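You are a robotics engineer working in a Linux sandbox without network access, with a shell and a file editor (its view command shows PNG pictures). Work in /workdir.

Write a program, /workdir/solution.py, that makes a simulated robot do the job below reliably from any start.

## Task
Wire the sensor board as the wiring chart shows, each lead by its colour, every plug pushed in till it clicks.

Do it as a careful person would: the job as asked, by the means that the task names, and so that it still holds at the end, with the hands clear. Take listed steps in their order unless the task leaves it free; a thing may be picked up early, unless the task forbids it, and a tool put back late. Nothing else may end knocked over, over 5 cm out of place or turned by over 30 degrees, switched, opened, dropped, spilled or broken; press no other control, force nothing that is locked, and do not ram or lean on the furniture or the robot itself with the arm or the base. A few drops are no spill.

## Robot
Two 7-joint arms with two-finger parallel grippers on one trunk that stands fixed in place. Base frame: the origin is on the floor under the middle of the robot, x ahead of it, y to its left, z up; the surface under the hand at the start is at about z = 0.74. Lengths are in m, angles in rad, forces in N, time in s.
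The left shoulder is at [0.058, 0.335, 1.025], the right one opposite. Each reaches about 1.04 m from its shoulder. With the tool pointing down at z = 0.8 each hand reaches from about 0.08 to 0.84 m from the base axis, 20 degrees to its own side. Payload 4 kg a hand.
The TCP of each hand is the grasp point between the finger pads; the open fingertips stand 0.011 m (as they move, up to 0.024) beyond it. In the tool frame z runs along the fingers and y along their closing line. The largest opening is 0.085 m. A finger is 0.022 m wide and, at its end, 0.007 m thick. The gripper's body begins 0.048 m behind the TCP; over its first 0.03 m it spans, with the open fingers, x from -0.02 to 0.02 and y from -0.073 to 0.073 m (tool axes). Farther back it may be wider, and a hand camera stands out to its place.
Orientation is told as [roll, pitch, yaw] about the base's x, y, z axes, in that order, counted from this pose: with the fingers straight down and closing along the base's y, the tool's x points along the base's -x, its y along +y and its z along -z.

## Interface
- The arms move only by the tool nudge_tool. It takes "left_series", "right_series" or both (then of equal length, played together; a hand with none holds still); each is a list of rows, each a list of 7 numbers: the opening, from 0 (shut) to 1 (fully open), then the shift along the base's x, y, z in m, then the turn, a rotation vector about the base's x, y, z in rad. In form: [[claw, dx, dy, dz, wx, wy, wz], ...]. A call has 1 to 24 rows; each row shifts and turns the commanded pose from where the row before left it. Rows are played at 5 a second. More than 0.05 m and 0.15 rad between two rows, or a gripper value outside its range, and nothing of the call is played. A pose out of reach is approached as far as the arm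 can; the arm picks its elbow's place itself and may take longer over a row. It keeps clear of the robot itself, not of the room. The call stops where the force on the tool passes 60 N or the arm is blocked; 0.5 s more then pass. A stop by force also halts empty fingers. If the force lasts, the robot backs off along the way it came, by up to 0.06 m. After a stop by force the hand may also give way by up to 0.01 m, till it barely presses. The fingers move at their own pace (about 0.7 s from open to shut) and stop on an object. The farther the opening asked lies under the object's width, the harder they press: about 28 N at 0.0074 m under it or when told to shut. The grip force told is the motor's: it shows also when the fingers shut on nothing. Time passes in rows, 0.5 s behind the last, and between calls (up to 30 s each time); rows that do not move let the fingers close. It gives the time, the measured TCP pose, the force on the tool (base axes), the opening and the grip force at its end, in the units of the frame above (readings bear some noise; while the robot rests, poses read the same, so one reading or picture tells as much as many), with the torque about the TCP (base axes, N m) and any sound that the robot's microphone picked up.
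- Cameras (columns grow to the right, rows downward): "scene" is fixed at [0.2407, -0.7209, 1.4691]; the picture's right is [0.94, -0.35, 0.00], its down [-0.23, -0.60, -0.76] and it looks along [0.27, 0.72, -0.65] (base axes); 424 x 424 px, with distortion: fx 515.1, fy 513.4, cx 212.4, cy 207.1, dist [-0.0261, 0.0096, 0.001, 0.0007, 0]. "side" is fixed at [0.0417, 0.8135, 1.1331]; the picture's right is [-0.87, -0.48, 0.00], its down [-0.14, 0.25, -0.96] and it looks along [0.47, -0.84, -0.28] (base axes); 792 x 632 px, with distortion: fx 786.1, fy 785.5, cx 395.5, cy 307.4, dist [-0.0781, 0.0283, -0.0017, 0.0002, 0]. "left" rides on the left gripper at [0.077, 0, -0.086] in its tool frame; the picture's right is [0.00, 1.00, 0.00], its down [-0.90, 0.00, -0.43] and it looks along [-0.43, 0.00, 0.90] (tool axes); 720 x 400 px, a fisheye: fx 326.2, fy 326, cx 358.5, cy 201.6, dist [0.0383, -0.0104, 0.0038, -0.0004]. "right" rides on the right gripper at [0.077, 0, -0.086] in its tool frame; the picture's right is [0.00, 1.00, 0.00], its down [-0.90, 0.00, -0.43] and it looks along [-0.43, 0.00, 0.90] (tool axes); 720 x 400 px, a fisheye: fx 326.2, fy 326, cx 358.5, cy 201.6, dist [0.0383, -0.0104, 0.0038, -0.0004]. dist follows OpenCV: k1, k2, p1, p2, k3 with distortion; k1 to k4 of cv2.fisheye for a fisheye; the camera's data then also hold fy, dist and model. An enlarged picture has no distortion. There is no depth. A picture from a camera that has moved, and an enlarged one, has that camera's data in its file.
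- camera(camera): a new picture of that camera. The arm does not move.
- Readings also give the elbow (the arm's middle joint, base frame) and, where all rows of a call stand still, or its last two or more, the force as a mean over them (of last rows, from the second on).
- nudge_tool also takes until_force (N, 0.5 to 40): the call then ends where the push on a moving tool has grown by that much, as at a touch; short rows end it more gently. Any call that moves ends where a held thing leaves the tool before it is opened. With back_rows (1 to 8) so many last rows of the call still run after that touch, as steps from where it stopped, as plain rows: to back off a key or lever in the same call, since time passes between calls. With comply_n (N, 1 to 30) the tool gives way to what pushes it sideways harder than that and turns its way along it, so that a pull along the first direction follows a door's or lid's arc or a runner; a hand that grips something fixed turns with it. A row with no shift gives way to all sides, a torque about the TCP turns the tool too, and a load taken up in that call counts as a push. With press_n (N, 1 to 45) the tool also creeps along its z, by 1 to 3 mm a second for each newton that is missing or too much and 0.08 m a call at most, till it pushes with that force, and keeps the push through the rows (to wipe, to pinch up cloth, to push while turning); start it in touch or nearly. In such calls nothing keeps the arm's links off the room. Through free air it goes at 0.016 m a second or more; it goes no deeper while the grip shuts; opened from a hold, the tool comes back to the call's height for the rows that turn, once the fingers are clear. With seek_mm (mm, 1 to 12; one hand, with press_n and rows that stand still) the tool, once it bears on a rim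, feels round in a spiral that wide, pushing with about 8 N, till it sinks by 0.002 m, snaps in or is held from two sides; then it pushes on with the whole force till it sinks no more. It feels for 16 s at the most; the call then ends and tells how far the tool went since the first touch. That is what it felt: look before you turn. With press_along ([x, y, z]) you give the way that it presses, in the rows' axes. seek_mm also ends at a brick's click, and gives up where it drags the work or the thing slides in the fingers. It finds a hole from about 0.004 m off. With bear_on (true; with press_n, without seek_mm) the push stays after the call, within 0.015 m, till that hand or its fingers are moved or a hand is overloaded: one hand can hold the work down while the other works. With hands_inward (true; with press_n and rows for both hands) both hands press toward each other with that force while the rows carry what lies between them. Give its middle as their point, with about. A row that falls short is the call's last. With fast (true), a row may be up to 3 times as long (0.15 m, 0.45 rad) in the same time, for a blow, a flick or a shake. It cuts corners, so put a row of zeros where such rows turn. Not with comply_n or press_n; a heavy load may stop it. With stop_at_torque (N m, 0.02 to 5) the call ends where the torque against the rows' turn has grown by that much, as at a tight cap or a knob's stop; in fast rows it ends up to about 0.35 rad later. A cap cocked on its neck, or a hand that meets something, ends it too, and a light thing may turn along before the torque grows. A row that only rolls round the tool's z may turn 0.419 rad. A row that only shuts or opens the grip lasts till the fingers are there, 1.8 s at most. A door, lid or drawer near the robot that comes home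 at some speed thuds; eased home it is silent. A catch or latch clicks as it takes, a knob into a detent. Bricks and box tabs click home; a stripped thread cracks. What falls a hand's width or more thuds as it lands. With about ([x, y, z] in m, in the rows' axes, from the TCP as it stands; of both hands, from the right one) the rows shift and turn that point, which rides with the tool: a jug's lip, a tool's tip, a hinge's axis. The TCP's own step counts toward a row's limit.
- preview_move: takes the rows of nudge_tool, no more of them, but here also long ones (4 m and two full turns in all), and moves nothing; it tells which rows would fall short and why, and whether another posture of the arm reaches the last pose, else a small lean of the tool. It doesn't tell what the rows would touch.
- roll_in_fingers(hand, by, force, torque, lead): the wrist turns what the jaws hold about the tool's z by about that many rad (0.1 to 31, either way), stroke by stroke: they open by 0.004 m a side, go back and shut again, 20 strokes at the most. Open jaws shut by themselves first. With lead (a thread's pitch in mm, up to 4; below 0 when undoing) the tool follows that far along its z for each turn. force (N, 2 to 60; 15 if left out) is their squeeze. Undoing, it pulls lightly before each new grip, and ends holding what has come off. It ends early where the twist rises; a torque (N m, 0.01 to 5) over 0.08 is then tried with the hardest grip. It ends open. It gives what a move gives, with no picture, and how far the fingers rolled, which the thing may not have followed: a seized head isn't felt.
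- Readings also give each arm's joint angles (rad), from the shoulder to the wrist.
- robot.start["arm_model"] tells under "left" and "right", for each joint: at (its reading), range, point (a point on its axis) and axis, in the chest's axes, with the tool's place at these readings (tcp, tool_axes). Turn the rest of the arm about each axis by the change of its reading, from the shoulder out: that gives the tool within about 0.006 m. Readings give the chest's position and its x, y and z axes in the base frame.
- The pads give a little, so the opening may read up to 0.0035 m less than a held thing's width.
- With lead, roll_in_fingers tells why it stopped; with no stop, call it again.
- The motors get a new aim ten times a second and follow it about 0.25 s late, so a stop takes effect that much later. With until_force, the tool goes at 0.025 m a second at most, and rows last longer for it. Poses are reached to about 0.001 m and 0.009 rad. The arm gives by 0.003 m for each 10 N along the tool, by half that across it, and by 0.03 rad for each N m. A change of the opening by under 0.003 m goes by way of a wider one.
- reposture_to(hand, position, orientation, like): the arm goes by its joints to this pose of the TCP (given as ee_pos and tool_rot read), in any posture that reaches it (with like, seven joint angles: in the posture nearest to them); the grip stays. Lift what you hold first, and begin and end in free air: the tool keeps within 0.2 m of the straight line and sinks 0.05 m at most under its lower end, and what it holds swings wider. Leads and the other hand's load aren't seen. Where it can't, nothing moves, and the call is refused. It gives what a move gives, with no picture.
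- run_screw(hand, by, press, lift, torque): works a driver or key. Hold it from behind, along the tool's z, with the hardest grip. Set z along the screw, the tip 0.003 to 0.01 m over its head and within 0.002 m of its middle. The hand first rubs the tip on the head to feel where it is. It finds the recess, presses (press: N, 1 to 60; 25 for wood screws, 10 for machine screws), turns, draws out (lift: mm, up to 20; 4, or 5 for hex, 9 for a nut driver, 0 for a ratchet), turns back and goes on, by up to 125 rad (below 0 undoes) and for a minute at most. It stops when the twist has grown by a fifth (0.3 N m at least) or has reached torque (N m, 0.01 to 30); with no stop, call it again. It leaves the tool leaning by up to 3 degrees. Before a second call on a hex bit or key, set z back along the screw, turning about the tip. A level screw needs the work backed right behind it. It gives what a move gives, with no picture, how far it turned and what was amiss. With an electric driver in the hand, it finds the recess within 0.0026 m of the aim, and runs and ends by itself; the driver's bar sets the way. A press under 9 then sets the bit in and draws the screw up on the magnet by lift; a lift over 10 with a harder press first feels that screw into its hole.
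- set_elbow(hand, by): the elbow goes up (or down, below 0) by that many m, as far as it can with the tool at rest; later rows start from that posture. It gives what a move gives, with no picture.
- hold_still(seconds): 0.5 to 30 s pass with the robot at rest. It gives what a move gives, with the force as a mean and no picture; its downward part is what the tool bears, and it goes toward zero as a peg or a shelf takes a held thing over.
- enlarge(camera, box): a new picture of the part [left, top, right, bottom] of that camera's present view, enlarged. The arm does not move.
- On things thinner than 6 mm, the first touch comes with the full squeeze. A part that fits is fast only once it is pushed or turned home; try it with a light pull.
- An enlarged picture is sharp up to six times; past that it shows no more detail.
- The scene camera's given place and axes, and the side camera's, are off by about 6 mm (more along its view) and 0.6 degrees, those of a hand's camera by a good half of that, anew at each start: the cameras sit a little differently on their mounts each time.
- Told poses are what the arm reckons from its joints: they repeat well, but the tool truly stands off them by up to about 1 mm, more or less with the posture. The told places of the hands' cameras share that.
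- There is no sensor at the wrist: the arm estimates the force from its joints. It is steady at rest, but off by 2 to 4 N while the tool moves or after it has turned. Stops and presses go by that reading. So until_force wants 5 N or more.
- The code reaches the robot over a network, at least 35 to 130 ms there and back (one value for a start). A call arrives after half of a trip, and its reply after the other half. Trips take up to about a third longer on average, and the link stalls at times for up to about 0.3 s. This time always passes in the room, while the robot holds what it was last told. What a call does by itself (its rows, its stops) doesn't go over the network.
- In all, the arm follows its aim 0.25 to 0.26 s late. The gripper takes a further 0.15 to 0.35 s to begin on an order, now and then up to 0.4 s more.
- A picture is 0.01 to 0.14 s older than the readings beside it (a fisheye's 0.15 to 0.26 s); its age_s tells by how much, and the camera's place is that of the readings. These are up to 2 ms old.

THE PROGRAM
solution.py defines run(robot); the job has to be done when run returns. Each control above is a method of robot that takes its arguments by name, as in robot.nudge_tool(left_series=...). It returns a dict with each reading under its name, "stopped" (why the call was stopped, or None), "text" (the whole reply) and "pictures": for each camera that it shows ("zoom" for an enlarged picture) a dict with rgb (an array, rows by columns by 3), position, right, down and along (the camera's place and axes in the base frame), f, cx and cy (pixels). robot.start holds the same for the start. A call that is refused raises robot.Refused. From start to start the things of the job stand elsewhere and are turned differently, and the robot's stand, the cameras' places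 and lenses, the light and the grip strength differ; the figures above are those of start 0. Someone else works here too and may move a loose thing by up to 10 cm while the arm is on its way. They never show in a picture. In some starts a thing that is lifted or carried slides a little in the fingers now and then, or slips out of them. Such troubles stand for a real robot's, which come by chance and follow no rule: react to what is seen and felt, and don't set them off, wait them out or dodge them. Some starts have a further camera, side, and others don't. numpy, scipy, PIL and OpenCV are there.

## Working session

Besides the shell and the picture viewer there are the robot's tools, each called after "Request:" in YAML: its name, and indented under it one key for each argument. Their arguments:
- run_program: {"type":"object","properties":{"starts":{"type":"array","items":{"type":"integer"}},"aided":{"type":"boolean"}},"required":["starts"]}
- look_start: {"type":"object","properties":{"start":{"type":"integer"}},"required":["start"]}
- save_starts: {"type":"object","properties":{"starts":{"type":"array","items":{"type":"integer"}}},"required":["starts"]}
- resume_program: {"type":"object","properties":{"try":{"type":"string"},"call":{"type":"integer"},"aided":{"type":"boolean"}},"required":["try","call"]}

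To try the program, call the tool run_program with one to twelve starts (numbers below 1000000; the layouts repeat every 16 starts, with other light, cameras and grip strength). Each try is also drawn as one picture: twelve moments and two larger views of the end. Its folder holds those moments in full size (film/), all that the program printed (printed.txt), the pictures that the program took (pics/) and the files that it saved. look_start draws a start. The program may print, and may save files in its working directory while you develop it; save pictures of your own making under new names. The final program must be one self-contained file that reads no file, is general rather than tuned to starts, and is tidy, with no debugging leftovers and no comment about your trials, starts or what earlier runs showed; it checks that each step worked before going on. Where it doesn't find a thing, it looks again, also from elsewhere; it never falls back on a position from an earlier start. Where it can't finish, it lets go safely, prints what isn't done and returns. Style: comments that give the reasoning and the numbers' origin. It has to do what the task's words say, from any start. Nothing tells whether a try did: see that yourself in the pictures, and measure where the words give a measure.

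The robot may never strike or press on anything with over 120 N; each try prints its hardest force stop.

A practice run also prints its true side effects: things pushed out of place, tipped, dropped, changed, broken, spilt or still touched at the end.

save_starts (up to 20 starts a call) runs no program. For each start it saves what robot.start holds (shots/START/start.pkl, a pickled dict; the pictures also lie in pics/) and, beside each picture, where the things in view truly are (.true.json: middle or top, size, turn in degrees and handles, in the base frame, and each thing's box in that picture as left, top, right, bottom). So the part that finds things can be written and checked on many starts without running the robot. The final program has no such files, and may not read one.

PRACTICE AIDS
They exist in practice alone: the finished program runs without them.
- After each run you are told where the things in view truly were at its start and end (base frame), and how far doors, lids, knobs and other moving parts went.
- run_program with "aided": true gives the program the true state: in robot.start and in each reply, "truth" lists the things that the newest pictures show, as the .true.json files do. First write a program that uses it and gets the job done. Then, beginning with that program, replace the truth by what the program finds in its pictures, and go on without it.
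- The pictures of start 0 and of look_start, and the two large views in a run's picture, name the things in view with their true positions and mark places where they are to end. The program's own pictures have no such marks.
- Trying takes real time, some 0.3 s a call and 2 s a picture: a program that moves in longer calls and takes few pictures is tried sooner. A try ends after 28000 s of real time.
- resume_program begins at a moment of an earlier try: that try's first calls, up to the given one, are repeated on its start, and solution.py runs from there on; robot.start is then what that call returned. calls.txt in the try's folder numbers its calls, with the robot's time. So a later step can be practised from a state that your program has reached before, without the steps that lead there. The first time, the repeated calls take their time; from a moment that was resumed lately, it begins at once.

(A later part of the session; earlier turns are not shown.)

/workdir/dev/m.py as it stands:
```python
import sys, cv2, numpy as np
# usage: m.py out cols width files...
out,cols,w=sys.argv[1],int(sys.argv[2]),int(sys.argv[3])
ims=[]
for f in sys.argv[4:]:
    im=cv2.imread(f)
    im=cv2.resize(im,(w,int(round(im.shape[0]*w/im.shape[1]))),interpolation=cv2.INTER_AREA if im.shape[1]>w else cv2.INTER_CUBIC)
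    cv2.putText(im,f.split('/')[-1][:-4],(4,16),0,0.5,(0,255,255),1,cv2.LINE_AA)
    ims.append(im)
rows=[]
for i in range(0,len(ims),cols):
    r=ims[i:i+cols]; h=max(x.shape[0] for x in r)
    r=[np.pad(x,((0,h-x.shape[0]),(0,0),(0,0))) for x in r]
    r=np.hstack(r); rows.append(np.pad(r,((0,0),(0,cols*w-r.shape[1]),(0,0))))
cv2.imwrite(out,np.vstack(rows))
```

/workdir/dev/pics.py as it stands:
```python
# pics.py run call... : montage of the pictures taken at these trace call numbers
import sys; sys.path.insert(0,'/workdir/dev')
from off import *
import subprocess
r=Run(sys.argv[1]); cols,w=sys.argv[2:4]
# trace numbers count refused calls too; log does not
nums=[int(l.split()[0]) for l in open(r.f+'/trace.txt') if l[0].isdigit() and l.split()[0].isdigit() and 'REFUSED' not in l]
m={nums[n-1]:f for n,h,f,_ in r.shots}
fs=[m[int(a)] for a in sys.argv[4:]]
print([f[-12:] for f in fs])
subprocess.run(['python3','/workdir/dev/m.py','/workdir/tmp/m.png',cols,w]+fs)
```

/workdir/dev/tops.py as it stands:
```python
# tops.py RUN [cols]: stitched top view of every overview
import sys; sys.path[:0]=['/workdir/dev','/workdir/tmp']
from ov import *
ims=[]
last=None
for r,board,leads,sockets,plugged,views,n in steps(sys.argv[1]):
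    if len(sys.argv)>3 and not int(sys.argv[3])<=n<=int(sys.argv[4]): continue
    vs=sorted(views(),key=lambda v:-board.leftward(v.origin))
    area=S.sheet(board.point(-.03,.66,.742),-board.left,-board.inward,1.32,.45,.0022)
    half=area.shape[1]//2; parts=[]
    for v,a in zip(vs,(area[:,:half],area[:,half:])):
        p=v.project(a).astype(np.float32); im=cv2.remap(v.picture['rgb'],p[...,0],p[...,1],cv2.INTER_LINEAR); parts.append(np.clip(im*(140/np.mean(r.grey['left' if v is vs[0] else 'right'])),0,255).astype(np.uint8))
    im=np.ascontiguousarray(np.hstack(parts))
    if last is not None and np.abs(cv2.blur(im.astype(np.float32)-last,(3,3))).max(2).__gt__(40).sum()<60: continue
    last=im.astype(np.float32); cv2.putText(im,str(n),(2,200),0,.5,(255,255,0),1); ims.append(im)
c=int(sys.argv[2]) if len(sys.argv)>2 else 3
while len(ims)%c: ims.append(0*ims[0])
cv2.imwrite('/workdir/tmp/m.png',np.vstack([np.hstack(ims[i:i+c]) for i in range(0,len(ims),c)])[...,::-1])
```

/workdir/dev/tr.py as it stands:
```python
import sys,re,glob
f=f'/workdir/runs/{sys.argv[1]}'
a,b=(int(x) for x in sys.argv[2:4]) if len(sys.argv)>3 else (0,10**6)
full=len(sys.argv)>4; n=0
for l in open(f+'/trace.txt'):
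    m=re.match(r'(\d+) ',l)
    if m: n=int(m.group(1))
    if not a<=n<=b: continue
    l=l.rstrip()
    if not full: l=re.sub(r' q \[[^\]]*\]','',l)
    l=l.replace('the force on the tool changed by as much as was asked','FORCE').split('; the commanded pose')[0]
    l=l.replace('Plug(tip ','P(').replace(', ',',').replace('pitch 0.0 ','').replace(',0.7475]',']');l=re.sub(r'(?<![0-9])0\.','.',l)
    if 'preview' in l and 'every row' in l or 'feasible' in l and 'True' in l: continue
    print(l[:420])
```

```bash
cd /workdir; python3 dev/tr.py 028_start143 222 262 | cut -c1-220; python3 dev/tops.py 028_start143 2 222 262
```

```text
222 nudge r t481 [.6011,-.2904,.9393] [-.0,-.3,.01] F [-1.1,-.4,-2.4] op .0365
223 nudge r t483 [.4163,-.2629,1.0627] [-.0,.0,.0] F [-.6,-.6,-2.2] op .0851
224 camera r
225 nudge l t487 [.4154,.0566,1.0636] [.0,-.0,.0] F [1.0,.1,-.1] op .0851
226 camera l
   > table 3: 201/68/-102 161/59/-96 | 5: 213/-165/78 235/-179/66
   > extr 3 201 .0 130/355
   > extr 3 161 .0 130/355
   > extr 5 213 .5 190/-165
   > extr 5 235 .5 190/-179
## plug_in [left,lead 3,P([.4511,-.0673] yaw -102 sc .97),port 3,[[.5285,.2523,.74],[.5282,.3973],False]]
227 nudge r t491 [.3198,-.5609,1.0999] [.0,-.01,.0] F [-.3,-.5,-1.9] op .0851
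229 nudge l t496 [.4586,-.0288,.8222] [-.0,-.23,-1.78] F [6.5,.3,4.1] op .036
230 enlarge l
   > fit_lying_plug  = P([.4554,-.0637] yaw -101 sc 1.00)
   > clutter 1 ooo
231 nudge l t498 [.4587,-.0287,.8224] [-.0,-.23,-1.78] F [7.4,-.3,4.1] op .0221
232 nudge l t499 [.463,-.0258,.7885] [.0,-.23,-1.76] F [6.5,1.2,5.3] op .0221
233 nudge l t501 [.462,-.0255,.7661] [.0,-.23,-1.76] F [.6,-.4,1.9] op .0221
## squeeze [left,lead 3,H([.462,-.03] yaw -101 s .034)]
234 nudge l t503 [.462,-.0254,.7663] [.0,-.23,-1.76] F [1.1,-1.0,-.2] op .0147
235 nudge l t509 [.5241,.232,1.0814] [.0,-.7,-.22] F [-7.2,-1.6,-4.2] op .0147 heard: pop,pop
236 nudge l t514 [.5314,.312,1.38] [-.0,-1.13,-.03] F [-10.3,-.3,-5.7] op .0147
237 nudge l t520 [.5468,-.0759,.8775] [-.0,-.28,-.04] F [-7.6,1.4,-2.9] op .0147
238 nudge l t522 [.5625,-.0853,.8219] [-.0,-.23,.0] F [-8.3,-1.8,-5.2] op .0147
239 enlarge l
   > fit_held_plug  = P([.6045,-.0851,.8033] yaw -0 pitch .3 sc .75)
   > sockets [(2.0,-.5,.87)]
240 nudge l t524 [.6116,-.0841,.8088] [.0,-.22,.01] F [-8.2,-.2,-4.9] op .0147
241 nudge l t526 [.6299,-.0836,.8086] [.01,-.21,.0] F [-1.8,-.2,.6] op .0152 heard: snap stopped in row 9 (left hand): FORCE
PRINT lead 3: clicked into port 3.
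242 nudge l t528 [.6297,-.0841,.808] [.0,-.22,.01] F [-.3,.1,-.1] op .0216
243 nudge l t529 [.6216,-.084,.8474] [.0,-.22,.01] F [-.3,-.1,.5] op .0216
244 nudge l t530 [.6007,-.0842,.9368] [.0,-.22,.01] F [.3,-.4,.1] op .0368
## check_seated []
245 nudge l t534 [.3197,.5599,1.0998] [-.0,-.01,.0] F [-.2,-1.2,-.7] op .0848
246 nudge r t538 [.5745,-.1025,.9125] [-.01,-.42,.0] F [-.8,-1.1,-1.6] op .0851
247 enlarge r
   > sockets [(.7,.9,.86)]
   > shows_plugged  = False
PRINT lead 1: has come out of port 1.
248 enlarge r
   > sockets []
   > shows_plugged  = True
249 enlarge r
   > sockets []
   > shows_plugged  = True
250 enlarge r
   > sockets []
   > shows_plugged  = True
251 nudge r t541 [.5749,-.393,.914] [.0,-.42,.0] F [.2,.9,-1.3] op .0851
252 enlarge r
   > sockets [(.8,-1.4,.92)]
   > shows_plugged  = False
PRINT lead 1: has come out of the device for port 1.
253 enlarge r
   > sockets []
   > shows_plugged  = True
254 enlarge r
   > sockets []
   > shows_plugged  = True
255 nudge r t544 [.4167,-.2623,1.0635] [.0,-.0,-.0] F [.8,.2,-1.1] op .0851
256 camera r
257 nudge l t547 [.4158,.0566,1.0636] [.0,.0,.0] F [.4,-1.7,-1.3] op .0848
258 camera l
   > table 1: 336/118/-156 101/38/156 | 5: 213/-165/78 233/-177/66
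   > extr 1 336 .0 130/20
   > extr 1 101 .0 130/84
   > extr 5 213 .5 190/-165
   > extr 5 233 .5 190/-177
## relay [lead 3,port 3]
259 nudge r t553 [.3199,-.5599,1.1002] [.0,.0,.0] F [.9,.2,-.7] op .0851
261 nudge l t555 [.6169,-.0839,.8468] [.01,-.26,-.0] F [.2,-.9,-.8] op .0203
262 nudge l t556 [.617,-.0839,.847] [.01,-.26,-.0] F [.6,-.4,-.5] op .0203
```

View /workdir/tmp/m.png

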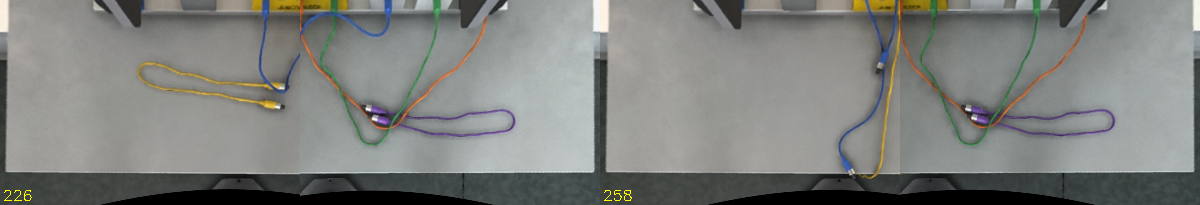

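```bash
cd /workdir; python3 dev/tr.py 028_start142 256 300 | cut -c1-220; python3 dev/pics.py 028_start142 3 420 262 266 275; cp tmp/m.png tmp/m2.png; python3 dev/tops.py 028_start142 2 256 300
```

```text
256 nudge r t560 [.5868,-.1346,.8089] [.0,-.34,-.01] F [.3,1.0,.3] op .0212
257 nudge r t561 [.5737,-.1346,.8468] [.0,-.34,-.01] F [-.9,.1,-.4] op .0212
258 nudge r t563 [.5526,-.135,.9358] [.0,-.34,-.01] F [.3,.1,-.3] op .0363
259 nudge r t565 [.3669,-.2105,1.0645] [.0,.0,.0] F [-.5,.4,-1.1] op .0853
260 camera r
261 nudge l t569 [.3661,.1101,1.0645] [-.0,-.0,.0] F [.4,-.6,1.8] op .0853
262 camera l
   > table 4: 266/-311/78 93/-293/60
   > extr 4 266 .0 190/-480
   > extr 4 93 .0 190/-480
## plug_in [right,lead 4,P([.5337,-.3156] yaw 60 sc .84),port 4,[[.4206,-.531,.74],[.4806,-.5509],False]]
263 nudge l t574 [.3194,.5604,1.0992] [-.0,-.0,.0] F [.0,-1.9,.7] op .0853
265 nudge r t577 [.5147,-.3493,.821] [-.0,-.23,1.05] F [.2,1.0,-1.5] op .0359
266 enlarge r
   > fit_lying_plug  = P([.5345,-.3122] yaw 62 sc 1.00)
   > clutter 3 ooo
267 nudge r t579 [.5147,-.3493,.8211] [-.0,-.23,1.05] F [-.1,.5,-1.1] op .0221
268 nudge r t580 [.5169,-.3453,.7884] [.0,-.23,1.09] F [-.9,.3,-.4] op .0221
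269 nudge r t582 [.5183,-.347,.7692] [.0,-.23,1.09] F [3.2,-.1,4.8] op .0225
## squeeze [right,lead 4,H([.519,-.342] yaw 62 s .034)]
270 nudge r t583 [.5164,-.3455,.7719] [.0,-.24,1.1] F [-1.8,1.3,11.6] op .0147
271 nudge r t589 [.4285,-.5184,1.0739] [.0,-.69,-.46] F [1.2,1.5,-.8] op .0023 heard: pop
272 nudge r t594 [.4849,-.4245,1.3407] [.0,-1.08,-.2] F [2.2,.7,1.4] op .0023 heard: pop
273 nudge r t600 [.5042,-.0689,.8368] [.0,-.23,.0] F [.5,-.3,.6] op .0021
274 nudge r t601 [.5112,-.0703,.8216] [.0,-.23,.0] F [2.0,-.3,-.1] op .0021
275 nudge r t602 [.5116,-.0664,.83] [-.0,-.24,.01] F [.1,.1,.8] op .0021
276 enlarge r
   > fit_held_plug  = P([.5495,-.0671,.8056] yaw 0 sc .00)
PRINT Setback: the plug of lead 4 is not squarely in the fingers.
## recover []
277 nudge r t604 [.4904,-.0666,.8306] [-.0,-.24,.01] F [1.0,.3,.7] op .0021
## lay_down [right,lead 4,H([.489,-.066] yaw 1 s .034),None]
279 nudge r t605 [.4868,-.0661,.834] [-.0,-.24,.01] F [.9,.8,.3] op .0021
280 nudge r t614 [.4841,-.1067,.7861] [.0,-.23,.01] F [-.5,-1.3,1.2] op .0023
281 nudge r t615 [.4848,-.1072,.7688] [.0,-.23,.01] F [1.2,.6,1.4] op .0023
282 nudge r t617 [.4847,-.1073,.7688] [.0,-.23,.01] F [-.4,.9,.4] op .0204
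283 nudge r t618 [.4755,-.1068,.8081] [.0,-.23,.01] F [1.7,.0,-1.0] op .0204
284 nudge r t619 [.4556,-.1074,.8969] [.0,-.23,.01] F [1.2,.3,-.5] op .0363
## check_seated []
285 nudge r t622 [.3204,-.5601,1.1] [.0,-.01,-.0] F [.6,-.5,-1.4] op .0853
286 nudge l t625 [.5239,.2391,.9129] [-.0,-.42,.0] F [-.5,.1,-.3] op .0853
287 enlarge l
   > sockets []
   > shows_plugged  = True
288 enlarge l
   > sockets []
   > shows_plugged  = True
289 nudge l t628 [.3195,.5606,1.1] [-.0,-.01,-.01] F [.7,-.9,.6] op .0853
290 nudge r t632 [.5243,-.0507,.9129] [-.0,-.42,.0] F [1.3,.5,-.4] op .0853
291 enlarge r
   > sockets []
   > shows_plugged  = True
292 enlarge r
   > sockets []
   > shows_plugged  = True
293 enlarge r
   > sockets []
   > shows_plugged  = True
294 enlarge r
   > sockets [(1.1,.9,.92)]
   > shows_plugged  = False
PRINT lead 6: has come out of port 6.
295 nudge r t635 [.5255,-.3402,.9131] [-.0,-.42,.0] F [.5,.4,-.2] op .0853
296 enlarge r
   > sockets []
   > shows_plugged  = True
297 enlarge r
   > sockets [(.0,-.3,.91)]
   > shows_plugged  = False
PRINT lead 6: has come out of the device for port 6.
298 nudge r t638 [.4069,-.2913,1.0639] [.0,.0,.0] F [1.7,.3,-.3] op .0853
299 camera r
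300 nudge l t641 [.4061,.1888,1.0644] [.0,-.0,.0] F [1.0,.8,.8] op .0853Traceback (most recent call last):
  File "/workdir/dev/pics.py", line 9, in <module>
    fs=[m[int(a)] for a in sys.argv[4:]]
        ~^^^^^^^^
KeyError: 275
```

View /workdir/tmp/m.png

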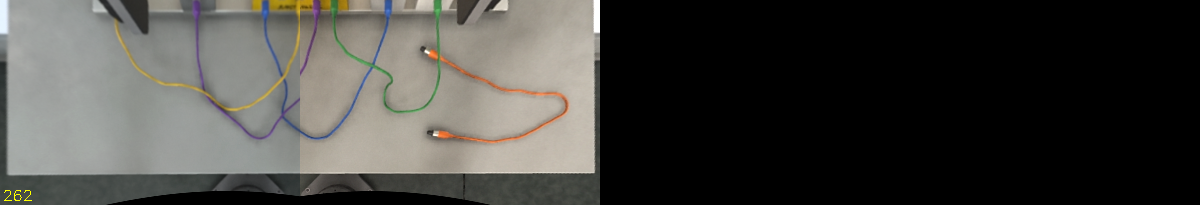

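View /workdir/tmp/m2.png

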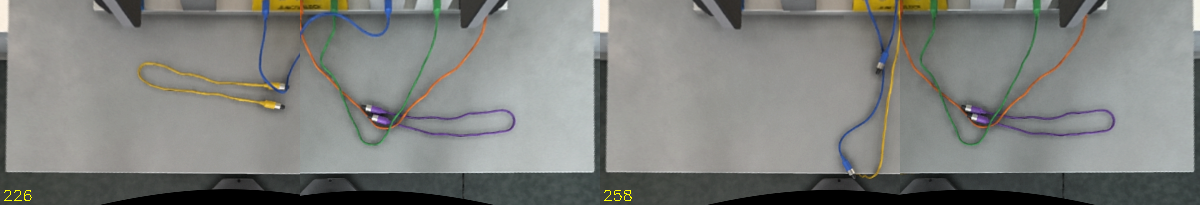

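```bash
cd /workdir; cat src/e_table.py
```

```text
# ---------------------------------------------------------------- the table

# Gaps between fingertips and table: just clear of it, and just clear of a cable on it.
LOW_GAP, HIGH_GAP = 0.0012, 2 * CABLE_RADIUS + 0.0005


def cable_points(view, colour, area):
    """Points some 4 mm apart on the middle line of one lead in the rectified
    area (1 mm a pixel), and the line's direction at each."""
    sigma = 2.5
    mask = view.sample(view.mask(colour), area)
    rr, rc, cc = (sigma ** 2 * ndimage.gaussian_filter(mask, sigma, order=o) for o in ((2, 0), (1, 1), (0, 2)))
    # The curvature across a well seen cable is 0.48; a quarter of that will do.
    ridge = (np.hypot(2 * rc, cc - rr) - rr - cc) / 2
    angle = np.arctan2(*(cv2.GaussianBlur(part, (0, 0), 3.0) for part in (2 * rc, cc - rr))) / 2
    rows, columns = np.nonzero(ridge > 0.12)
    pixels, angle = np.c_[columns, rows], angle[rows, columns]
    across = np.c_[-np.sin(angle), np.cos(angle)]
    crest = np.flatnonzero(np.all([ridge[rows, columns] >= sample_pixels(ridge, pixels + s * across) for s in (-1, 1)], 0))
    kept = crest[np.unique(pixels[crest] // 4, axis=0, return_index=True)[1]]
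    sides = unit([area[0, 1] - area[0, 0], area[1, 0] - area[0, 0]])
    return area[rows[kept], columns[kept]], np.c_[np.cos(angle[kept]), np.sin(angle[kept])] @ sides


def middle_line(points, axes):
    """The cable's middle line with a point to the mm. Where the cable is lost
    from sight, as it is some 8 mm before a lead on top, the line goes on straight."""
    starts, onward = np.vstack([points, points]), np.vstack([axes, -axes])
    lost = np.linalg.norm((starts + 0.007 * onward)[:, None] - points, axis=2).min(1) > 0.005
    return np.vstack([starts[lost | (far < 0.005)] + far * onward[lost | (far < 0.005)] for far in np.arange(0, 0.015, 0.001)])


def follow(points, axes, start):
    """Along the cable from the point nearest the start: for each point the way
    there, the direction onward, and whether that is sure. A jump that is not in
    line may lead to the strand alongside, so it is made only where nothing else goes on."""
    apart = points[None] - points[:, None]
    length = np.linalg.norm(apart, axis=2)
    in_line = np.abs(np.einsum("ijk,ik->ij", apart, axes)) / np.maximum(length, 1e-9)
    # A straight line bridges a gap, such as that under another lead.
    joined = np.minimum(in_line, in_line.T) > np.interp(length, (0.008, 0.01, 0.04, 0.07), (0.5, 0.9, 0.9, 1.0))
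    first = np.linalg.norm(points - start, axis=1).argmin()
    way, before = dijkstra(length * joined, indices=first, return_predecessors=True)
    sure = np.isfinite(way)
    while not np.isfinite(way).all():
        last = np.where(np.isfinite(way), way, -1).argmax()
        landing = np.where(np.isfinite(way), np.inf, length[last]).argmin()
        joined[last, landing] = joined[landing, last] = True
        way, before = dijkstra(length * joined, indices=first, return_predecessors=True)
    behind = np.where(before[:, None] >= 0, points[before * (before >= 0)], start)
    onward = np.where(np.sum((points - behind) * axes, 1)[:, None] < 0, -axes, axes)
    return way + np.linalg.norm(points[first] - start), onward, sure


def spine(plug):
    return plug.tip - np.arange(0.002, PLUG_LENGTH, 0.004)[:, None] * plug.axis


def boot_end(plug):
    return plug.tip - PLUG_LENGTH * plug.axis


def handle_on(plug, at):
    """The fingertips reach 15 mm at most below a plug that is propped up."""
    point = plug.tip - at * plug.axis
    return Handle(point, plug.axis, PLUG_RADIUS if at > 0 else NOSE_RADIUS, at, max(LOW_GAP, point[2] - TABLE_Z - 0.015))


def opening_for(handle):
    """3.5 mm a side for a plug or its nose, which are measured to 1 mm; 5 mm for a wavy cable."""
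    return 0.022 if handle.radius == PLUG_RADIUS else 0.0145


def spare_for(handle):
    """A plug can still be gripped if a finger comes to stand on a cable beside it.
    With a thin handle the squeeze tells, as the table may be met up to 3 mm early."""
    if handle.risk or handle.radius < PLUG_RADIUS:
        return 0.003
    return excess(HIGH_GAP - handle.gap - 0.0015)


def cable_handles_near(view, lead, handle):
    """Handles on the cable within 25 mm of this one and much in line with it, the nearest first."""
    near = [handle._replace(point=point, axis=axis * np.sign(axis @ handle.axis), slack=handle.slack - (point - handle.point) @ handle.axis)
            for point, axis in zip(*cable_points(view, lead.colour, square(handle.point, 0.04)))
            if abs(axis @ handle.axis) > 0.85 and np.linalg.norm(point - handle.point) < 0.025]
    near = [each for each in near if each.slack > PLUG_LENGTH + FINGER_HALF_WIDTH]
    return sorted(near, key=lambda each: np.linalg.norm(each.point - handle.point))


def on_table(view, points):
    """The table reads about 1 and its shadows 0.6; the floor is far darker."""
    return view.sample(view.light, points) > 0.5


def off_sight_line(view, through, point):
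    """How far the camera's line of sight through one point passes from another."""
    return np.linalg.norm(np.cross(point - view.origin, unit(through - view.origin)))


class Table:
    """What a picture from over each half of the table shows of the leads. seated
    gives each lead's sockets that hold a plug; phantoms are (lead, place) where a
    close look has found none."""

    def __init__(self, views, board, seated, phantoms):
        self.views, self.board, self.leads, self.cables = views, board, list(seated), {}
        # From the rail's edge to beyond the table's, and 0.2 m past the rail's ends.
        self.area = sheet(board.point(0.42, 0.65, CABLE_Z), -board.left, board.inward, 1.3, 0.405, 0.001)
        self.plugs = {lead: self._loose_plugs(lead, sockets, [place for each, place in phantoms if each is lead])
                      for lead, sockets in seated.items()}

    def _aside(self, view, points):
        return np.abs(self.board.leftward(points) - self.board.leftward(view.origin))

    def view_of(self, point):
        return min(self.views, key=lambda view: self._aside(view, point))

    def _sightings(self, view, lead, sockets):
        # Beyond 50 degrees to the side a plug is too distorted to tell.
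        columns = self._aside(view, self.area[0]) < 1.2 * (view.origin[2] - TABLE_Z)
        for plug in find_plugs(view, lead.colour, self.area[:, columns]):
            seated = any(off_sight_line(view, body_of(plug), socket - 0.025 * self.board.inward) < 0.015 for socket in sockets)
            # One that hangs over the edge has the floor round it.
            if not seated and on_table(view, square(body_of(plug), 0.025)).mean() > 0.4:
                yield plug

    def _loose_plugs(self, lead, sockets, phantoms):
        """Crossings of a cable score up to 0.76, half covered plugs from 0.64; a wrong
        one only costs a close look. What stands in the air shifts between the two
        views, so agreement counts."""
        missing = len(lead.sockets) - len(sockets)
        sightings = [list(self._sightings(view, lead, sockets)) if missing else [] for view in self.views]
        rated = []
        for view, plugs, others in zip(self.views, sightings, sightings[::-1]):
            for plug in plugs:
                agreed = any(np.linalg.norm(plug.tip - p.tip) < 0.012 and plug.axis @ p.axis > 0.9 for p in others)
                doubted = any(np.linalg.norm(body_of(plug) - place) < 0.015 for place in phantoms)
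                score = plug.score + 0.15 * agreed - 0.2 * doubted
                if score > 0.66:
                    rated.append((score - 0.3 * self._aside(view, plug.tip), plug))
        kept = []
        for _, plug in sorted(rated, key=lambda pair: -pair[0]):
            if all(np.linalg.norm(body_of(plug) - body_of(p)) > 0.012 for p in kept):
                kept.append(plug)
        return kept[:missing]

    def revise(self, lead, plug):
        """A closely measured plug takes the place of its sightings. One that is
        propped up shows elsewhere in each view, and may have been counted twice."""
        self.plugs[lead] = [plug] + [each for each in self.plugs[lead]
                                     if min(off_sight_line(view, body_of(each), body_of(plug)) for view in self.views) > 0.009]

    def _plug_beside(self, handle):
        axes, outer = frame(heading(yaw_of(handle.axis))), opening_for(handle) / 2 + FINGER_THICKNESS
        for plug in (p for plugs in self.plugs.values() for p in plugs):
            if handle.slack < PLUG_LENGTH and np.linalg.norm(spine(plug) - handle.point, axis=1).min() < 0.01:
                continue
            along, aside, _ = np.abs((spine(plug)[:-3] - handle.point) @ axes.T).T
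            if handle.radius == NOSE_RADIUS:
                # A finger fits between two noses, so only collar and body count.
                beside = (along[3:] < FINGER_HALF_WIDTH + 0.002) & (aside[3:] < outer + PLUG_RADIUS)
            else:
                # Up at another plug's height the finger is some 3 mm thicker.
                beside = (along < FINGER_HALF_WIDTH + PLUG_RADIUS) & (aside < outer + 0.003 + PLUG_RADIUS)
            if beside.any():
                return True
        return False

    def access(self, lead, handle, close=None):
        """The handle with its gap and risk, judged by the close view if there is
        one. The fingers may stop over cables that lie beside a plug. But one that
        passes over it may be caught between the pads, and its own plug be pulled out."""
        if self._plug_beside(handle):
            return handle._replace(risk=np.inf)
        views = [close] if close else self.views
        distance = min(np.linalg.norm(handle.point - view.origin) for view in views)
        others = [each for each in self.leads if each is not lead]
        # Up close a cable shows its full colour, and the block's glow on the table does not.
        least = 0.99 if close else 0.5

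        def taken(leads, points):
            """How many more of these points, 1 mm apart, show colour than grain and blur explain."""
            shown = np.zeros(len(points), bool)
            for each in leads:
                shown |= np.all([view.sample(view.mask(each.colour), points, 1.0) > least for view in views], 0)
            return excess(shown.sum() - 40 * distance)

        def patch(along, aside, height):
            local = grid(np.arange(*along, 0.001), np.arange(*aside, 0.001))
            return handle.point + local @ frame(handle.axis)[:2] + height * UP

        def own(along, aside):
            """The lead's own colour counts only where the handle itself cannot be what is seen."""
            points = patch(along, aside, floor)
            beside = [unit(np.cross(points - view.origin, handle.axis)) @ (handle.point - view.origin) for view in views]
            return taken([lead], points[np.abs(beside).min(0) > max(handle.radius, 0.004) + 0.0015 + 0.005 * distance])

        floor, outer = CABLE_Z - handle.point[2], opening_for(handle) / 2 + FINGER_THICKNESS + 0.001
        pads, across = (-FINGER_HALF_WIDTH - 0.001, FINGER_HALF_WIDTH + 0.001), (-outer, outer)
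        if handle.radius < PLUG_RADIUS:
            # Cables hang from the sockets or arch up, and the fingers would press them down.
            clutter = own(pads, across) + max(taken(others, patch(pads, across, up)) for up in np.arange(0, 0.045, 0.008))
        else:
            # A cable on the plug shows on its top and also round it; what the steel
            # collar mirrors does not. Collar and nose are 22 mm long, and have no colour.
            tip, back = handle.slack, pads[0] - 0.004
            halo = np.vstack([patch((back, tip), (0.0105, 0.013), 0.0), patch((back, tip), (-0.0125, -0.01), 0.0),
                              patch((tip + 0.002, tip + 0.006), (-0.011, 0.012), 0.0)])
            clutter = min(own((back - 0.01, tip), (-outer, 0)), own((back - 0.01, tip), (0, outer)))
            for each in self.leads:
                top = patch((tip - 0.017 + 0.01 * distance if each is lead else back, tip - 0.003), (-0.003, 0.004), 0.004)
                clutter += taken([each], top) * (taken([each], halo) > 0)
            if own(pads, across) or taken(others, patch(pads, across, floor)):
                handle = handle._replace(gap=max(handle.gap, HIGH_GAP))
        # A cable right across the fingers' place covers about 130 points.
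        return handle._replace(risk=(clutter > 0) + clutter / 130)

    @cached_property
    def _room(self):
        area = self.area[::2, ::2]
        free = [on_table(view, area) & (view.sample(view.saturation, area) < 0.25) for view in self.views]
        nearer = self._aside(self.views[0], area) < self._aside(self.views[1], area)
        return 0.002 * ndimage.distance_transform_edt(np.where(nearer, *free))

    def room(self, points):
        """How far these points are from any lead and from the table's edge."""
        return sample_pixels(self._room, (points - self.area[0, 0]) @ np.array([-self.board.left, self.board.inward]).T / 0.002)

    def _cable(self, lead, view):
        """As cable_points, without those on the lead's loose plugs."""
        if (lead, view) not in self.cables:
            points, axes = cable_points(view, lead.colour, self.area)
            for plug in self.plugs[lead]:
                clear = np.linalg.norm(points[:, None] - spine(plug), axis=2).min(1) > 0.012
                points, axes = points[clear], axes[clear]
            self.cables[lead, view] = points, axes
        return self.cables[lead, view]

    def outermost(self, lead):
        """How far before the board the cable reaches."""
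        return self.board.front(self._cable(lead, self.view_of(self._middle(lead)))[0]).max(initial=0.0)

    def _covered(self, view, lead, line, other):
        """Which points of the lead's middle line have the other lead on them. There the
        colour is all the other's; beside it, blur takes it 0.6 of the way at most."""
        ours, theirs = (self._cable(each, view)[0] for each in (lead, other))
        if len(theirs) < 5:
            return np.zeros(len(line), bool)
        own, step = (np.median(view.colours(points), 0) for points in (ours, theirs))
        step -= own
        return ((view.colours(line) - own) @ step > 0.7 * step @ step) & (np.linalg.norm(line[:, None] - theirs, axis=2).min(1) < 0.008)

    def lie(self, lead, plug):
        """Where the cable behind this plug folds back, the leads that lie on it up to
        there, and those that lie on the rest."""
        view = self.view_of(body_of(plug) - 0.1 * plug.axis)
        points, axes = self._cable(lead, view)
        if len(points) < 5:
            return boot_end(plug), set(), set()
        way = follow(points, axes, boot_end(plug))[0]
        fold = np.where(way < LONGEST_CABLE / 2, np.linalg.norm(points - plug.tip, axis=1), 0).argmax()
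        line = middle_line(points, axes)
        along = way[np.linalg.norm(line[:, None] - points, axis=2).argmin(1)]
        covered = {each: self._covered(view, lead, line, each) for each in self.leads if each is not lead}
        parts = along < way[fold], (along >= way[fold]) & (along < LONGEST_CABLE)
        return points[fold], *({each for each in covered if covered[each][part].any()} for part in parts)

    def handles(self, lead, plug, anchor):
        """Where to take hold to move this plug, and where its tip is. A plug that
        is not seen (None) is taken to lie on beyond the cable's far end."""
        middle = body_of(plug) if plug else self._middle(lead)
        view = self.view_of(middle)
        points, axes = self._cable(lead, view)
        handles = [handle_on(plug, at) for at in (0.033, 0.025, 0.017, 0.04)] if plug else []
        if handles and self._plug_beside(handles[0]):
            # The pads take 8 mm of the 11 mm nose.
            handles.append(handle_on(plug, -0.003))
        if len(points) < 5:
            return handles, middle
        if plug:
            way, onward, followed = follow(points, axes, boot_end(plug))
            slack, toward, end = way + PLUG_LENGTH, -onward, plug.tip
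        else:
            known = [boot_end(each) for each in self.plugs[lead]]
            start = anchor if anchor is not None else (known + [points[self.board.front(points).argmin()]])[0]
            way, toward, followed = follow(points, axes, view.on_plane(view.project(start), CABLE_Z * UP, UP))
            slack = max(CABLE_LENGTH, way[followed].max()) - way + PLUG_LENGTH
            last = np.where(slack > 0, way, 0).argmax()
            end = points[last] + slack[last] * toward[last]
            inside = self.board.front(points) < TABLE_DEPTH - 0.005
            if inside.any() and not inside[np.where(followed, way, 0).argmax()]:
                # A tail that hangs over the edge slides back unless all of it is drawn up.
                end = points[np.where(inside & followed, way, 0).argmax()]
                slack = LONGEST_CABLE - way + PLUG_LENGTH
        # The pads stay behind the boot, and on the table.
        good = (slack > PLUG_LENGTH + FINGER_HALF_WIDTH) & (self.board.front(points) > 0.03)
        good &= np.array([on_table(view, square(point, 0.015)).mean() > 0.7 for point in points], bool)
        # In the fold the fingers would come down on the cable.
        good &= ~np.any((np.linalg.norm(points[:, None] - points, axis=2) < FINGER_HALF_WIDTH) & (np.abs(axes @ axes.T) < 0.85), 1)
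        # A stretch that is in the air shows elsewhere in the other view.
        lying = np.all([each.sample(cv2.dilate(each.mask(lead.colour), disc(5)), points, 1.0) > 0.2 for each in self.views], 0)
        risk = 2.0 - followed - lying
        return handles + [Handle(points[i], toward[i], CABLE_RADIUS, slack[i], 0.0, risk[i]) for i in np.flatnonzero(good)], end

    def _middle(self, lead):
        weight = sum(view.sample(view.mask(lead.colour), self.area[::3, ::3]) for view in self.views) + 1e-9
        return np.average(self.area[::3, ::3].reshape(-1, 3), 0, weight.ravel())
```

```bash
cd /workdir; cat src/g_grip.py; cat dev/hook.py; cat tmp/y1.py
```

```text
# ---------------------------------------------------------------- grips

# The fingers lean forward by 13 degrees: that keeps the box on the gripper's
# front off the beacon's lamp when the plug is home.
TILT = 0.23
# With nearly shut fingers the tips end 23.5 mm beyond the TCP.
FINGERTIP = 0.0235
# The pads' middle takes the plug on its coloured body, this far behind the tip.
GRIPS_AT = (0.034, 0.031, 0.038)
# Openings that pass a plug by 2.5 mm a side, and that just hold it without a squeeze.
NARROW, CAGE = 0.02, 0.0155
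# So wide open, the fingers do not hide the place that they will take.
HOVER_OPENING = 0.036
# The board's outline as (top, how far it stands out, how far from the block's
# middle it begins): the rail, the faces, and the parts on top of the devices.
BOARD_STEPS = ((TABLE_Z + 0.015, 0.015, 0.0), (TABLE_Z + 0.095, 0.0, 0.0), (TABLE_Z + 0.175, -0.012, 0.12))


def hand_outline(opening):
    """Points of the gripper in its tool frame. Fingers and links are given as
    sections (z, half size in x, half size in y), as seen in pictures of it."""
    half = opening / 2
    sections = np.array([(-0.085, 0.02, 0.05), (-0.06, 0.02, 0.0615 + 0.28 * half), (-0.035, 0.02, 0.046 + 0.6 * half),
                         (-0.012, 0.014, half + 0.029), (0.0155, FINGER_HALF_WIDTH, half + 0.013),
                         (FINGERTIP, FINGER_HALF_WIDTH, half + FINGER_THICKNESS)])
    fingers = grid(np.linspace(-1, 1, 5), np.linspace(-1, 1, 11), np.r_[sections[:, 0], np.arange(-0.08, 0.02, 0.005)])
    for column in (0, 1):
        fingers[:, column] *= np.interp(fingers[:, 2], sections[:, 0], sections[:, column + 1])
    body = [0.044 * heading(turn) + z * UP for turn in np.arange(0, 6.28, 0.26) for z in (-0.085, -0.12, -0.16)]
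    camera = grid((0.06, 0.08, 0.1), (-0.017, 0.0, 0.017), (-0.075, -0.095, -0.115))
    box = grid([-0.06], (-0.02, 0.0, 0.02), (-0.1, -0.125, -0.15))
    return np.vstack([fingers, body, camera, box])


def grip_pose(handle, tilt=0.0, roll=0.0, opening=0.0):
    """The pads' middle line runs through the handle, and the lowest corner of
    the fingertips keeps its gap."""
    rot = tool_rot(yaw_of(handle.axis), tilt, roll)
    lowest = np.abs(rot[2]) @ [FINGER_HALF_WIDTH, opening / 2 + FINGER_THICKNESS, FINGERTIP]
    return handle.point + (TABLE_Z + handle.gap + lowest - handle.point[2]) / rot[2, 2] * rot[:, 2], rot


def plug_grip(handle):
    """The grip for plugging in. The hand tilts with the plug, but only half way
    with one that its cable props up, as that sinks when it is touched."""
    return grip_pose(handle, TILT + max(handle.axis[2], handle.axis[2] / 2))


def pinch(handle, facing):
    """The grip for shifting, with the hand facing the plug's tip (1) or away from it (-1)."""
    return grip_pose(handle._replace(axis=facing * handle.axis))


def plug_at(handle):
    return Plug(handle.point + handle.slack * handle.axis, handle.axis, 1.0)


def into_tool(plug, pose):
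    tcp, rot = pose
    return Plug((plug.tip - tcp) @ rot, plug.axis @ rot, plug.score)


def out_of_tool(held, pose):
    tcp, rot = pose
    return Plug(tcp + rot @ held.tip, rot @ held.axis, held.score)


def holding_pose(held, tip, yaw, roll=0.0):
    """The pose that puts the held plug level, facing yaw, with its tip there."""
    rot = tool_rot(yaw, TILT, roll)
    rot = Rotation.align_vectors([heading(yaw)], [rot @ held.axis])[0].as_matrix() @ rot
    return tip - rot @ held.tip, rot


def aloft(hand, point, height):
    """The pose that high over a point of the table. The higher it is, the more the
    fingers tilt away from the shoulder: so the arm reaches, and the lead hangs straight down."""
    tcp = np.r_[point[:2], TABLE_Z + height]
    yaw = yaw_of(tcp - mirrored(SHOULDER, hand))
    tilt = min(np.arange(TILT, 1.35, 0.05),
               key=lambda tilt: strain(hand, (tcp, tool_rot(yaw, tilt))) + 0.5 * abs(tilt - TILT - 1.4 * height))
    return tcp, tool_rot(yaw, tilt)


def clearance(board, seated, pose, opening, steps=BOARD_STEPS):
    """How far a hand that comes straight down to this pose stays off the board
    and off the plugs in the seated sockets."""
    tcp, rot = pose
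    points = tcp + hand_outline(opening) @ rot.T
    front, left, z = board.front(points), board.leftward(points), points[:, 2]
    gaps = [np.where((z < top) & (np.abs(left) >= begin), front - out, 1.0) for top, out, begin in steps]
    for socket in seated:
        beside = np.maximum(np.abs(left - board.leftward(socket)) - PLUG_RADIUS, front - PLUG_LENGTH + SEATED_DEPTH)
        gaps.append(np.where(z < SOCKET_Z + PLUG_RADIUS + 0.003, beside, 1.0))
    return np.min(gaps)


def way_in(board, seated, handle):
    """The poses that bring the fingers round a lying plug, last the grip, and
    the plug's handle by then; or None. The knuckles need 70 mm beside a plug.
    Nearer the board the hand leans away from it, slides the plug out between
    loose fingers, and then stands up straight."""
    if clearance(board, seated, plug_grip(handle), opening_for(handle)) > 0.004:
        return [plug_grip(handle)], handle
    left = frame(handle.axis)[1]
    side = np.sign(left @ board.inward)
    for roll in side * np.arange(0.1, 0.4, 0.05):
        down = grip_pose(handle, 0.0, roll, NARROW)
        # The upper finger has to reach down to the plug's middle, or it rides over it.
        deep = handle.gap + abs(roll) * (CAGE + FINGER_THICKNESS) < PLUG_RADIUS + 0.0006
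        if deep and clearance(board, seated, down, NARROW) > 0.002:
            for slide in np.arange(0.005, 0.1, 0.005):
                moved = handle._replace(point=handle.point - side * slide * left)
                poses = [grip_pose(h, 0.0, roll, CAGE) for h in (handle, moved)] + [plug_grip(moved)]
                if all(clearance(board, seated, pose, CAGE) > 0.006 for pose in poses[1:]):
                    return [down] + poses, moved
    return None


# ==== DEV HOOK (not in the final file) ====
import time as _t, pickle as _pk, traceback as _tb
_LOG=[]; _N=[0]; _OUT=open('trace.txt','w'); _T0=_t.time()
def _f(x):
    if isinstance(x,Plug): return f"Plug(tip {np.round(x.tip,4).tolist()} yaw {np.degrees(yaw_of(x.axis)):.0f} pitch {np.degrees(np.arcsin(x.axis[2])):.1f} sc {x.score:.2f})"
    if isinstance(x,Handle): return f'H({np.round(x.point[:2],3).tolist()} yaw {np.degrees(yaw_of(x.axis)):.0f} s {x.slack:.3f}'+(f' risk {x.risk:.1f})' if x.risk else ')')
    if isinstance(x,Lead): return x.name
    if isinstance(x,View): return 'V'
    if isinstance(x,np.ndarray): return str(np.round(x,4).tolist()) if x.size<20 else f'arr{x.shape}'
    if isinstance(x,(list,tuple)): return '['+', '.join(_f(y) for y in x)+']'
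    if isinstance(x,dict): return '{'+', '.join(_f(k)+': '+_f(v) for k,v in x.items())+'}'
    if isinstance(x,(float,np.floating)): return f'{x:.4g}'
    return str(x)[:60]
def _w(*a): print(*a,file=_OUT,flush=True)
class _Spy:
    def __init__(s,r): s._r=r; s.start=r.start; s.Refused=r.Refused; _LOG.append(('start',{},s._strip(r.start)))
    def _strip(s,rep):
        return {k:({c:{a:b for a,b in p.items() if a!='rgb'} for c,p in v.items()} if k=='pictures' else v) for k,v in rep.items()}
    def __getattr__(s,name):
        def call(**kw):
            try: rep=getattr(s._r,name)(**kw)
            except s.Refused as e:
                _N[0]+=1; _w(_N[0],name,'REFUSED',e); raise
            _N[0]+=1; _LOG.append((name,kw,s._strip(rep)))
            h=kw.get('hand') or kw.get('camera') or ('left' if 'left_series' in kw else 'right')
            ex=[l[:150] for l in rep['text'].split('\n') if not l.startswith(('time','left_','right_','chest','taken')) and 'joints allow' not in l and 'its own' not in l]
            if h+'_ee_pos' in rep:
                _w(_N[0],name[:5],h[0],f"t{rep['time']:.0f}",rep[h+'_ee_pos'],np.round(rep[h+'_tool_rot'],2).tolist(),'F',rep[h+'_ft_force'],'op',rep[h+'_opening'],'q',np.round(rep[h+'_joint angles'],1).tolist(),*ex)
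            else: _w(_N[0],name[:7],h[0],*ex)
            return rep
        return call
def _trace(owner,name,args=True):
    fn=getattr(owner,name) if not isinstance(owner,dict) else owner[name]
    def g(*a,**k):
        r=fn(*a,**k)
        _w('   >',name,_f([x for x in a if isinstance(x,(str,Lead))]) if args else '','=',_f(r)[:900]); return r
    if isinstance(owner,dict): owner[name]=g
    else: setattr(owner,name,g)
def _pre(name):
    fn=getattr(Job,name)
    def g(self,*a,**k):
        _w('##',name,_f([x for x in a if not callable(x)])[:200]); return fn(self,*a,**k)
    setattr(Job,name,g)
for _n in ('plug_in','shift','squeeze','lay_down','recover','check_seated','push_home','relay'): _pre(_n)
for _n in ('camera_offset','fit_lying_plug','fit_held_plug','match_names','pick_ports','shows_plugged'): _trace(globals(),_n,False)
_ex=Job.extraction
def _extr(self,lead,plug):
    r=_ex(self,lead,plug)
    if len(self.free_sockets(lead))==2: _w('   > extr',lead.name[-1],f'{self.board.front(body_of(plug))*1000:.0f}',r[0],None if r[1] is None else f'{self.board.front(r[1])*1000:.0f}/{self.board.leftward(r[1])*1000:.0f}')
    return r
Job.extraction=_extr
_lo=Job.look_over
def _look(self):
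    _lo(self); b=self.board
    _w('   > table',' | '.join(l.name[-1]+': '+' '.join(f'{b.front(body_of(p))*1000:.0f}/{b.leftward(body_of(p))*1000:.0f}/{np.degrees(yaw_of(p.axis)):.0f}' for p in ps) for l,ps in self.table.plugs.items() if ps))
    _pk.dump(dict(middle=b.middle,yaw=b.yaw,leads=[(l.name,tuple(l.colour),l.sockets) for l in self.leads],sockets=self.sockets),open('job.pkl','wb'))
Job.look_over=_look
_cl=Job.clearest
def _clear(self,lead,handles,view,p):
    _w('   > clutter',self.detours[lead],''.join(f'({a.risk:.1f})' if a.risk else 'H' if a.gap>.003 else 'o' for a in (self.table.access(lead,h,view) for h in handles[:14]))); return _cl(self,lead,handles,view,p)
Job.clearest=_clear
_play=Arms.play
def _pl(self,hand,rows,**o):
    if not _FILM or len(rows)<20 or self.opening[hand]>0 or o: return _play(self,hand,rows,**o)
    for i in range(0,len(rows),12):
        _play(self,hand,rows[i:i+12])
        if self.state['stopped']: return
        if _FILM[0]>0 and self.pose(hand)[0][2]>.95: self.robot.camera(camera='scene'); _FILM[0]-=1
_FILM=[]; Arms.play=_pl
_fs=find_sockets
def find_sockets(view,board,around,hw,hh):
    r=_fs(view,board,around,hw,hh); _w('   > sockets',[(round(float(board.leftward(p)-board.leftward(around))*1000,1),round(float(p[2]-around[2])*1000,1),round(float(s),2)) for p,s in r]); return r
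_print=print
def print(*a,**k):
    if 'file' not in k:
        _w('PRINT',*a); t=str(a[0])
        if t.startswith('Chart'): return
        if 'clicked' in t: _print(t[5]+('p' if 'into port' in t else 'd'),end=' '); return
        if 'shifted' in t: _print(t[5]+'~'+t.split()[6],end=' '); return
        if 'laid anew' in t: _print(f'[{_N[0]}relay]',end=' '); return
        if 'is caught' in t: _print(f'[{_N[0]}caught]',end=' '); return
        if 'once more' in t: _print(f'[{_N[0]}home '+t.split()[-6]+('p' if 'in port' in t else 'd')+']',end=' '); return
        if t.startswith('Setback'):
            for k,v in (('no room','R'),('plainly','P'),('way down','D'),('slipped','slip'),('shut to','W'),('not click','NC'),('squarely','SQ'),('too near','NB'),('within reach','-'),('meet the board','MB'),('fell short','FS'),('not be pushed','NH')):
                if k in t: _print(f'[{_N[0]}{v}]',end=' '); return
            _print(f'[{_N[0]}'+t[8:].replace('the ','').replace('stopped','')[:58]+']',end=' '); return
    _print(*a,**k)
_run=run
def run(robot):
    try: _run(_Spy(robot))
    except Exception: _print(_tb.format_exc()); _w(_tb.format_exc())
    finally:
        _pk.dump(_LOG,open('log.pkl','wb')); _print('real s',round(_t.time()-_T0))
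import sys; sys.path[:0]=['/workdir/dev','/workdir/tmp']
from ov import *
run=sys.argv[1]; f0,l0=float(sys.argv[2]),float(sys.argv[3])
r,board,leads,sockets,plugged,views,n=next(iter(steps(run)))
V=views(); T=S.Table(V,board,{l:[] for l in leads},[])
c=board.point(f0,l0,S.CABLE_Z); v=T.view_of(c)
area=S.sheet(board.point(f0-0.06,l0+0.08,S.CABLE_Z),-board.left,-board.inward,0.16,0.12,0.0002)
px=v.project(area).astype(np.float32)
i=r.idx[n] if v is V[1] else r.idx[n]-1
im=cv2.imread(r.shots[i][2]); out=cv2.remap(im,px[...,0],px[...,1],cv2.INTER_CUBIC)
for l in leads:
    pts,ax=T._cable(l,v)
    if len(pts)<5: continue
    line=S.middle_line(pts,ax)
    for o in leads:
        if o is l: continue
        cov=T._covered(v,l,line,o)
        for p in line[cov]:
            x=int((l0+0.08-board.leftward(p))/0.0002); y=int((board.front(p)-f0+0.06)/0.0002)
            if 0<=x<800 and 0<=y<600:
                cv2.circle(out,(x,y),2,(255,255,255) if l.name[-1] in '135' else (0,0,0),-1); print(l.name,'under',o.name,x,y)
cv2.imwrite('tmp/m.png',out)
```

```bash
cd /workdir; cat tmp/ov.py; cat dev/off.py; python3 dev/pics.py 028_start142 2 600 266; cp tmp/m.png tmp/m2.png; python3 dev/pics.py 028_start143 2 600 230
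```

```text
import sys,re,pickle; sys.path[:0]=['/workdir/dev','/workdir/tmp']
from off import *
def steps(name):
    """yield (run, board, leads, sockets, plugged, views, callno) for each overview"""
    r=Run(name); j=pickle.load(open(r.f+'/job.pkl','rb'))
    board=S.Board(j['middle'],j['yaw']); H=[l[1] for l in j['leads']]
    leads=[S.Lead(l[0],S.Colour(*l[1]) if isinstance(l[1],tuple) else S.Colour(float(l[1]),min([30.]+[S.hues_apart(l[1],h)/2 for h in H if h!=l[1]])),l[2]) for l in j['leads']]
    lines=open(r.f+'/trace.txt').read().split('\n')
    nums=[int(l.split()[0]) for l in lines if l[:1].isdigit() and l.split()[0].isdigit() and 'REFUSED' not in l]
    idx={nums[n-1]:i for i,(n,h,f,_) in enumerate(r.shots)}
    plugged=set(); cams=[]
    r.idx=idx
    for l in lines:
        m=re.match(r'(\d+) camera',l)
        if m: cams.append(int(m.group(1)))
        m=re.match(r'PRINT .*clicked into (.*)\.',l)
        if m: plugged.add(m.group(1))
        m=re.match(r'PRINT .*come out of (.*)\.',l)
        if m: plugged.discard(m.group(1))
        if l.startswith('   > table'):
            yield r,board,leads,j['sockets'],set(plugged),(lambda c=cams[-2:]:[r.view(idx[x]) for x in c]),cams[-1]
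"""offline access to a run: views with corrected cameras"""
import sys, os, pickle, glob, numpy as np, cv2, json
sys.path[:0]=['/workdir/dev','/workdir/tmp']
from lib import loadpic, rpy
import sol as S
class Run:
    def __init__(s,folder):
        s.f='/workdir/runs/'+folder.rstrip('/'); s.log=pickle.load(open(s.f+'/log.pkl','rb'))
        st=s.log[0][2]; s.grey={}; s.off={}
        for h in S.HANDS:
            p=loadpic(f'{s.f}/pics/000_{h}.png'); s.grey[h]=S.table_grey(p)
            s.off[h],q=S.camera_offset(S.View(p,s.grey[h]),np.array(st[h+'_ee_pos']),rpy(st[h+'_tool_rot']),st[h+'_opening'])
        files=[x for x in sorted(glob.glob(s.f+'/pics/*.png'),key=lambda f:int(os.path.basename(f).split('_')[0])) if '/000_' not in x]
        pos={x:np.array(json.load(open(x[:-3]+'json'))['position']) for x in files}
        s.shots=[]; state=st; used=set()
        for n,(name,kw,rep) in enumerate(s.log):
            if 'left_ee_pos' in rep: state=rep
            if name in('camera','enlarge'):
                p=list(rep['pictures'].values())[0]; key=list(rep['pictures'])[0]
                c=[x for x in files if x not in used and x.endswith(key+'.png') and np.abs(pos[x]-p['position']).max()<2e-4]
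                if c: used.add(c[0]); s.shots.append((n,kw['camera'],c[0],state))
    def pose(s,i):
        n,h,f,st=s.shots[i]; return np.array(st[h+'_ee_pos']),rpy(st[h+'_tool_rot'])
    def view(s,i):
        n,h,f,st=s.shots[i]
        return S.View(loadpic(f),s.grey[h],s.pose(i)[1]@s.off[h])
    def find(s,num):
        return [i for i,x in enumerate(s.shots) if x[2].split('/')[-1].startswith(f'{num:03d}_')][0]
    def v(s,num): return s.view(s.find(num))
['306_zoom.png']
['267_zoom.png']
```

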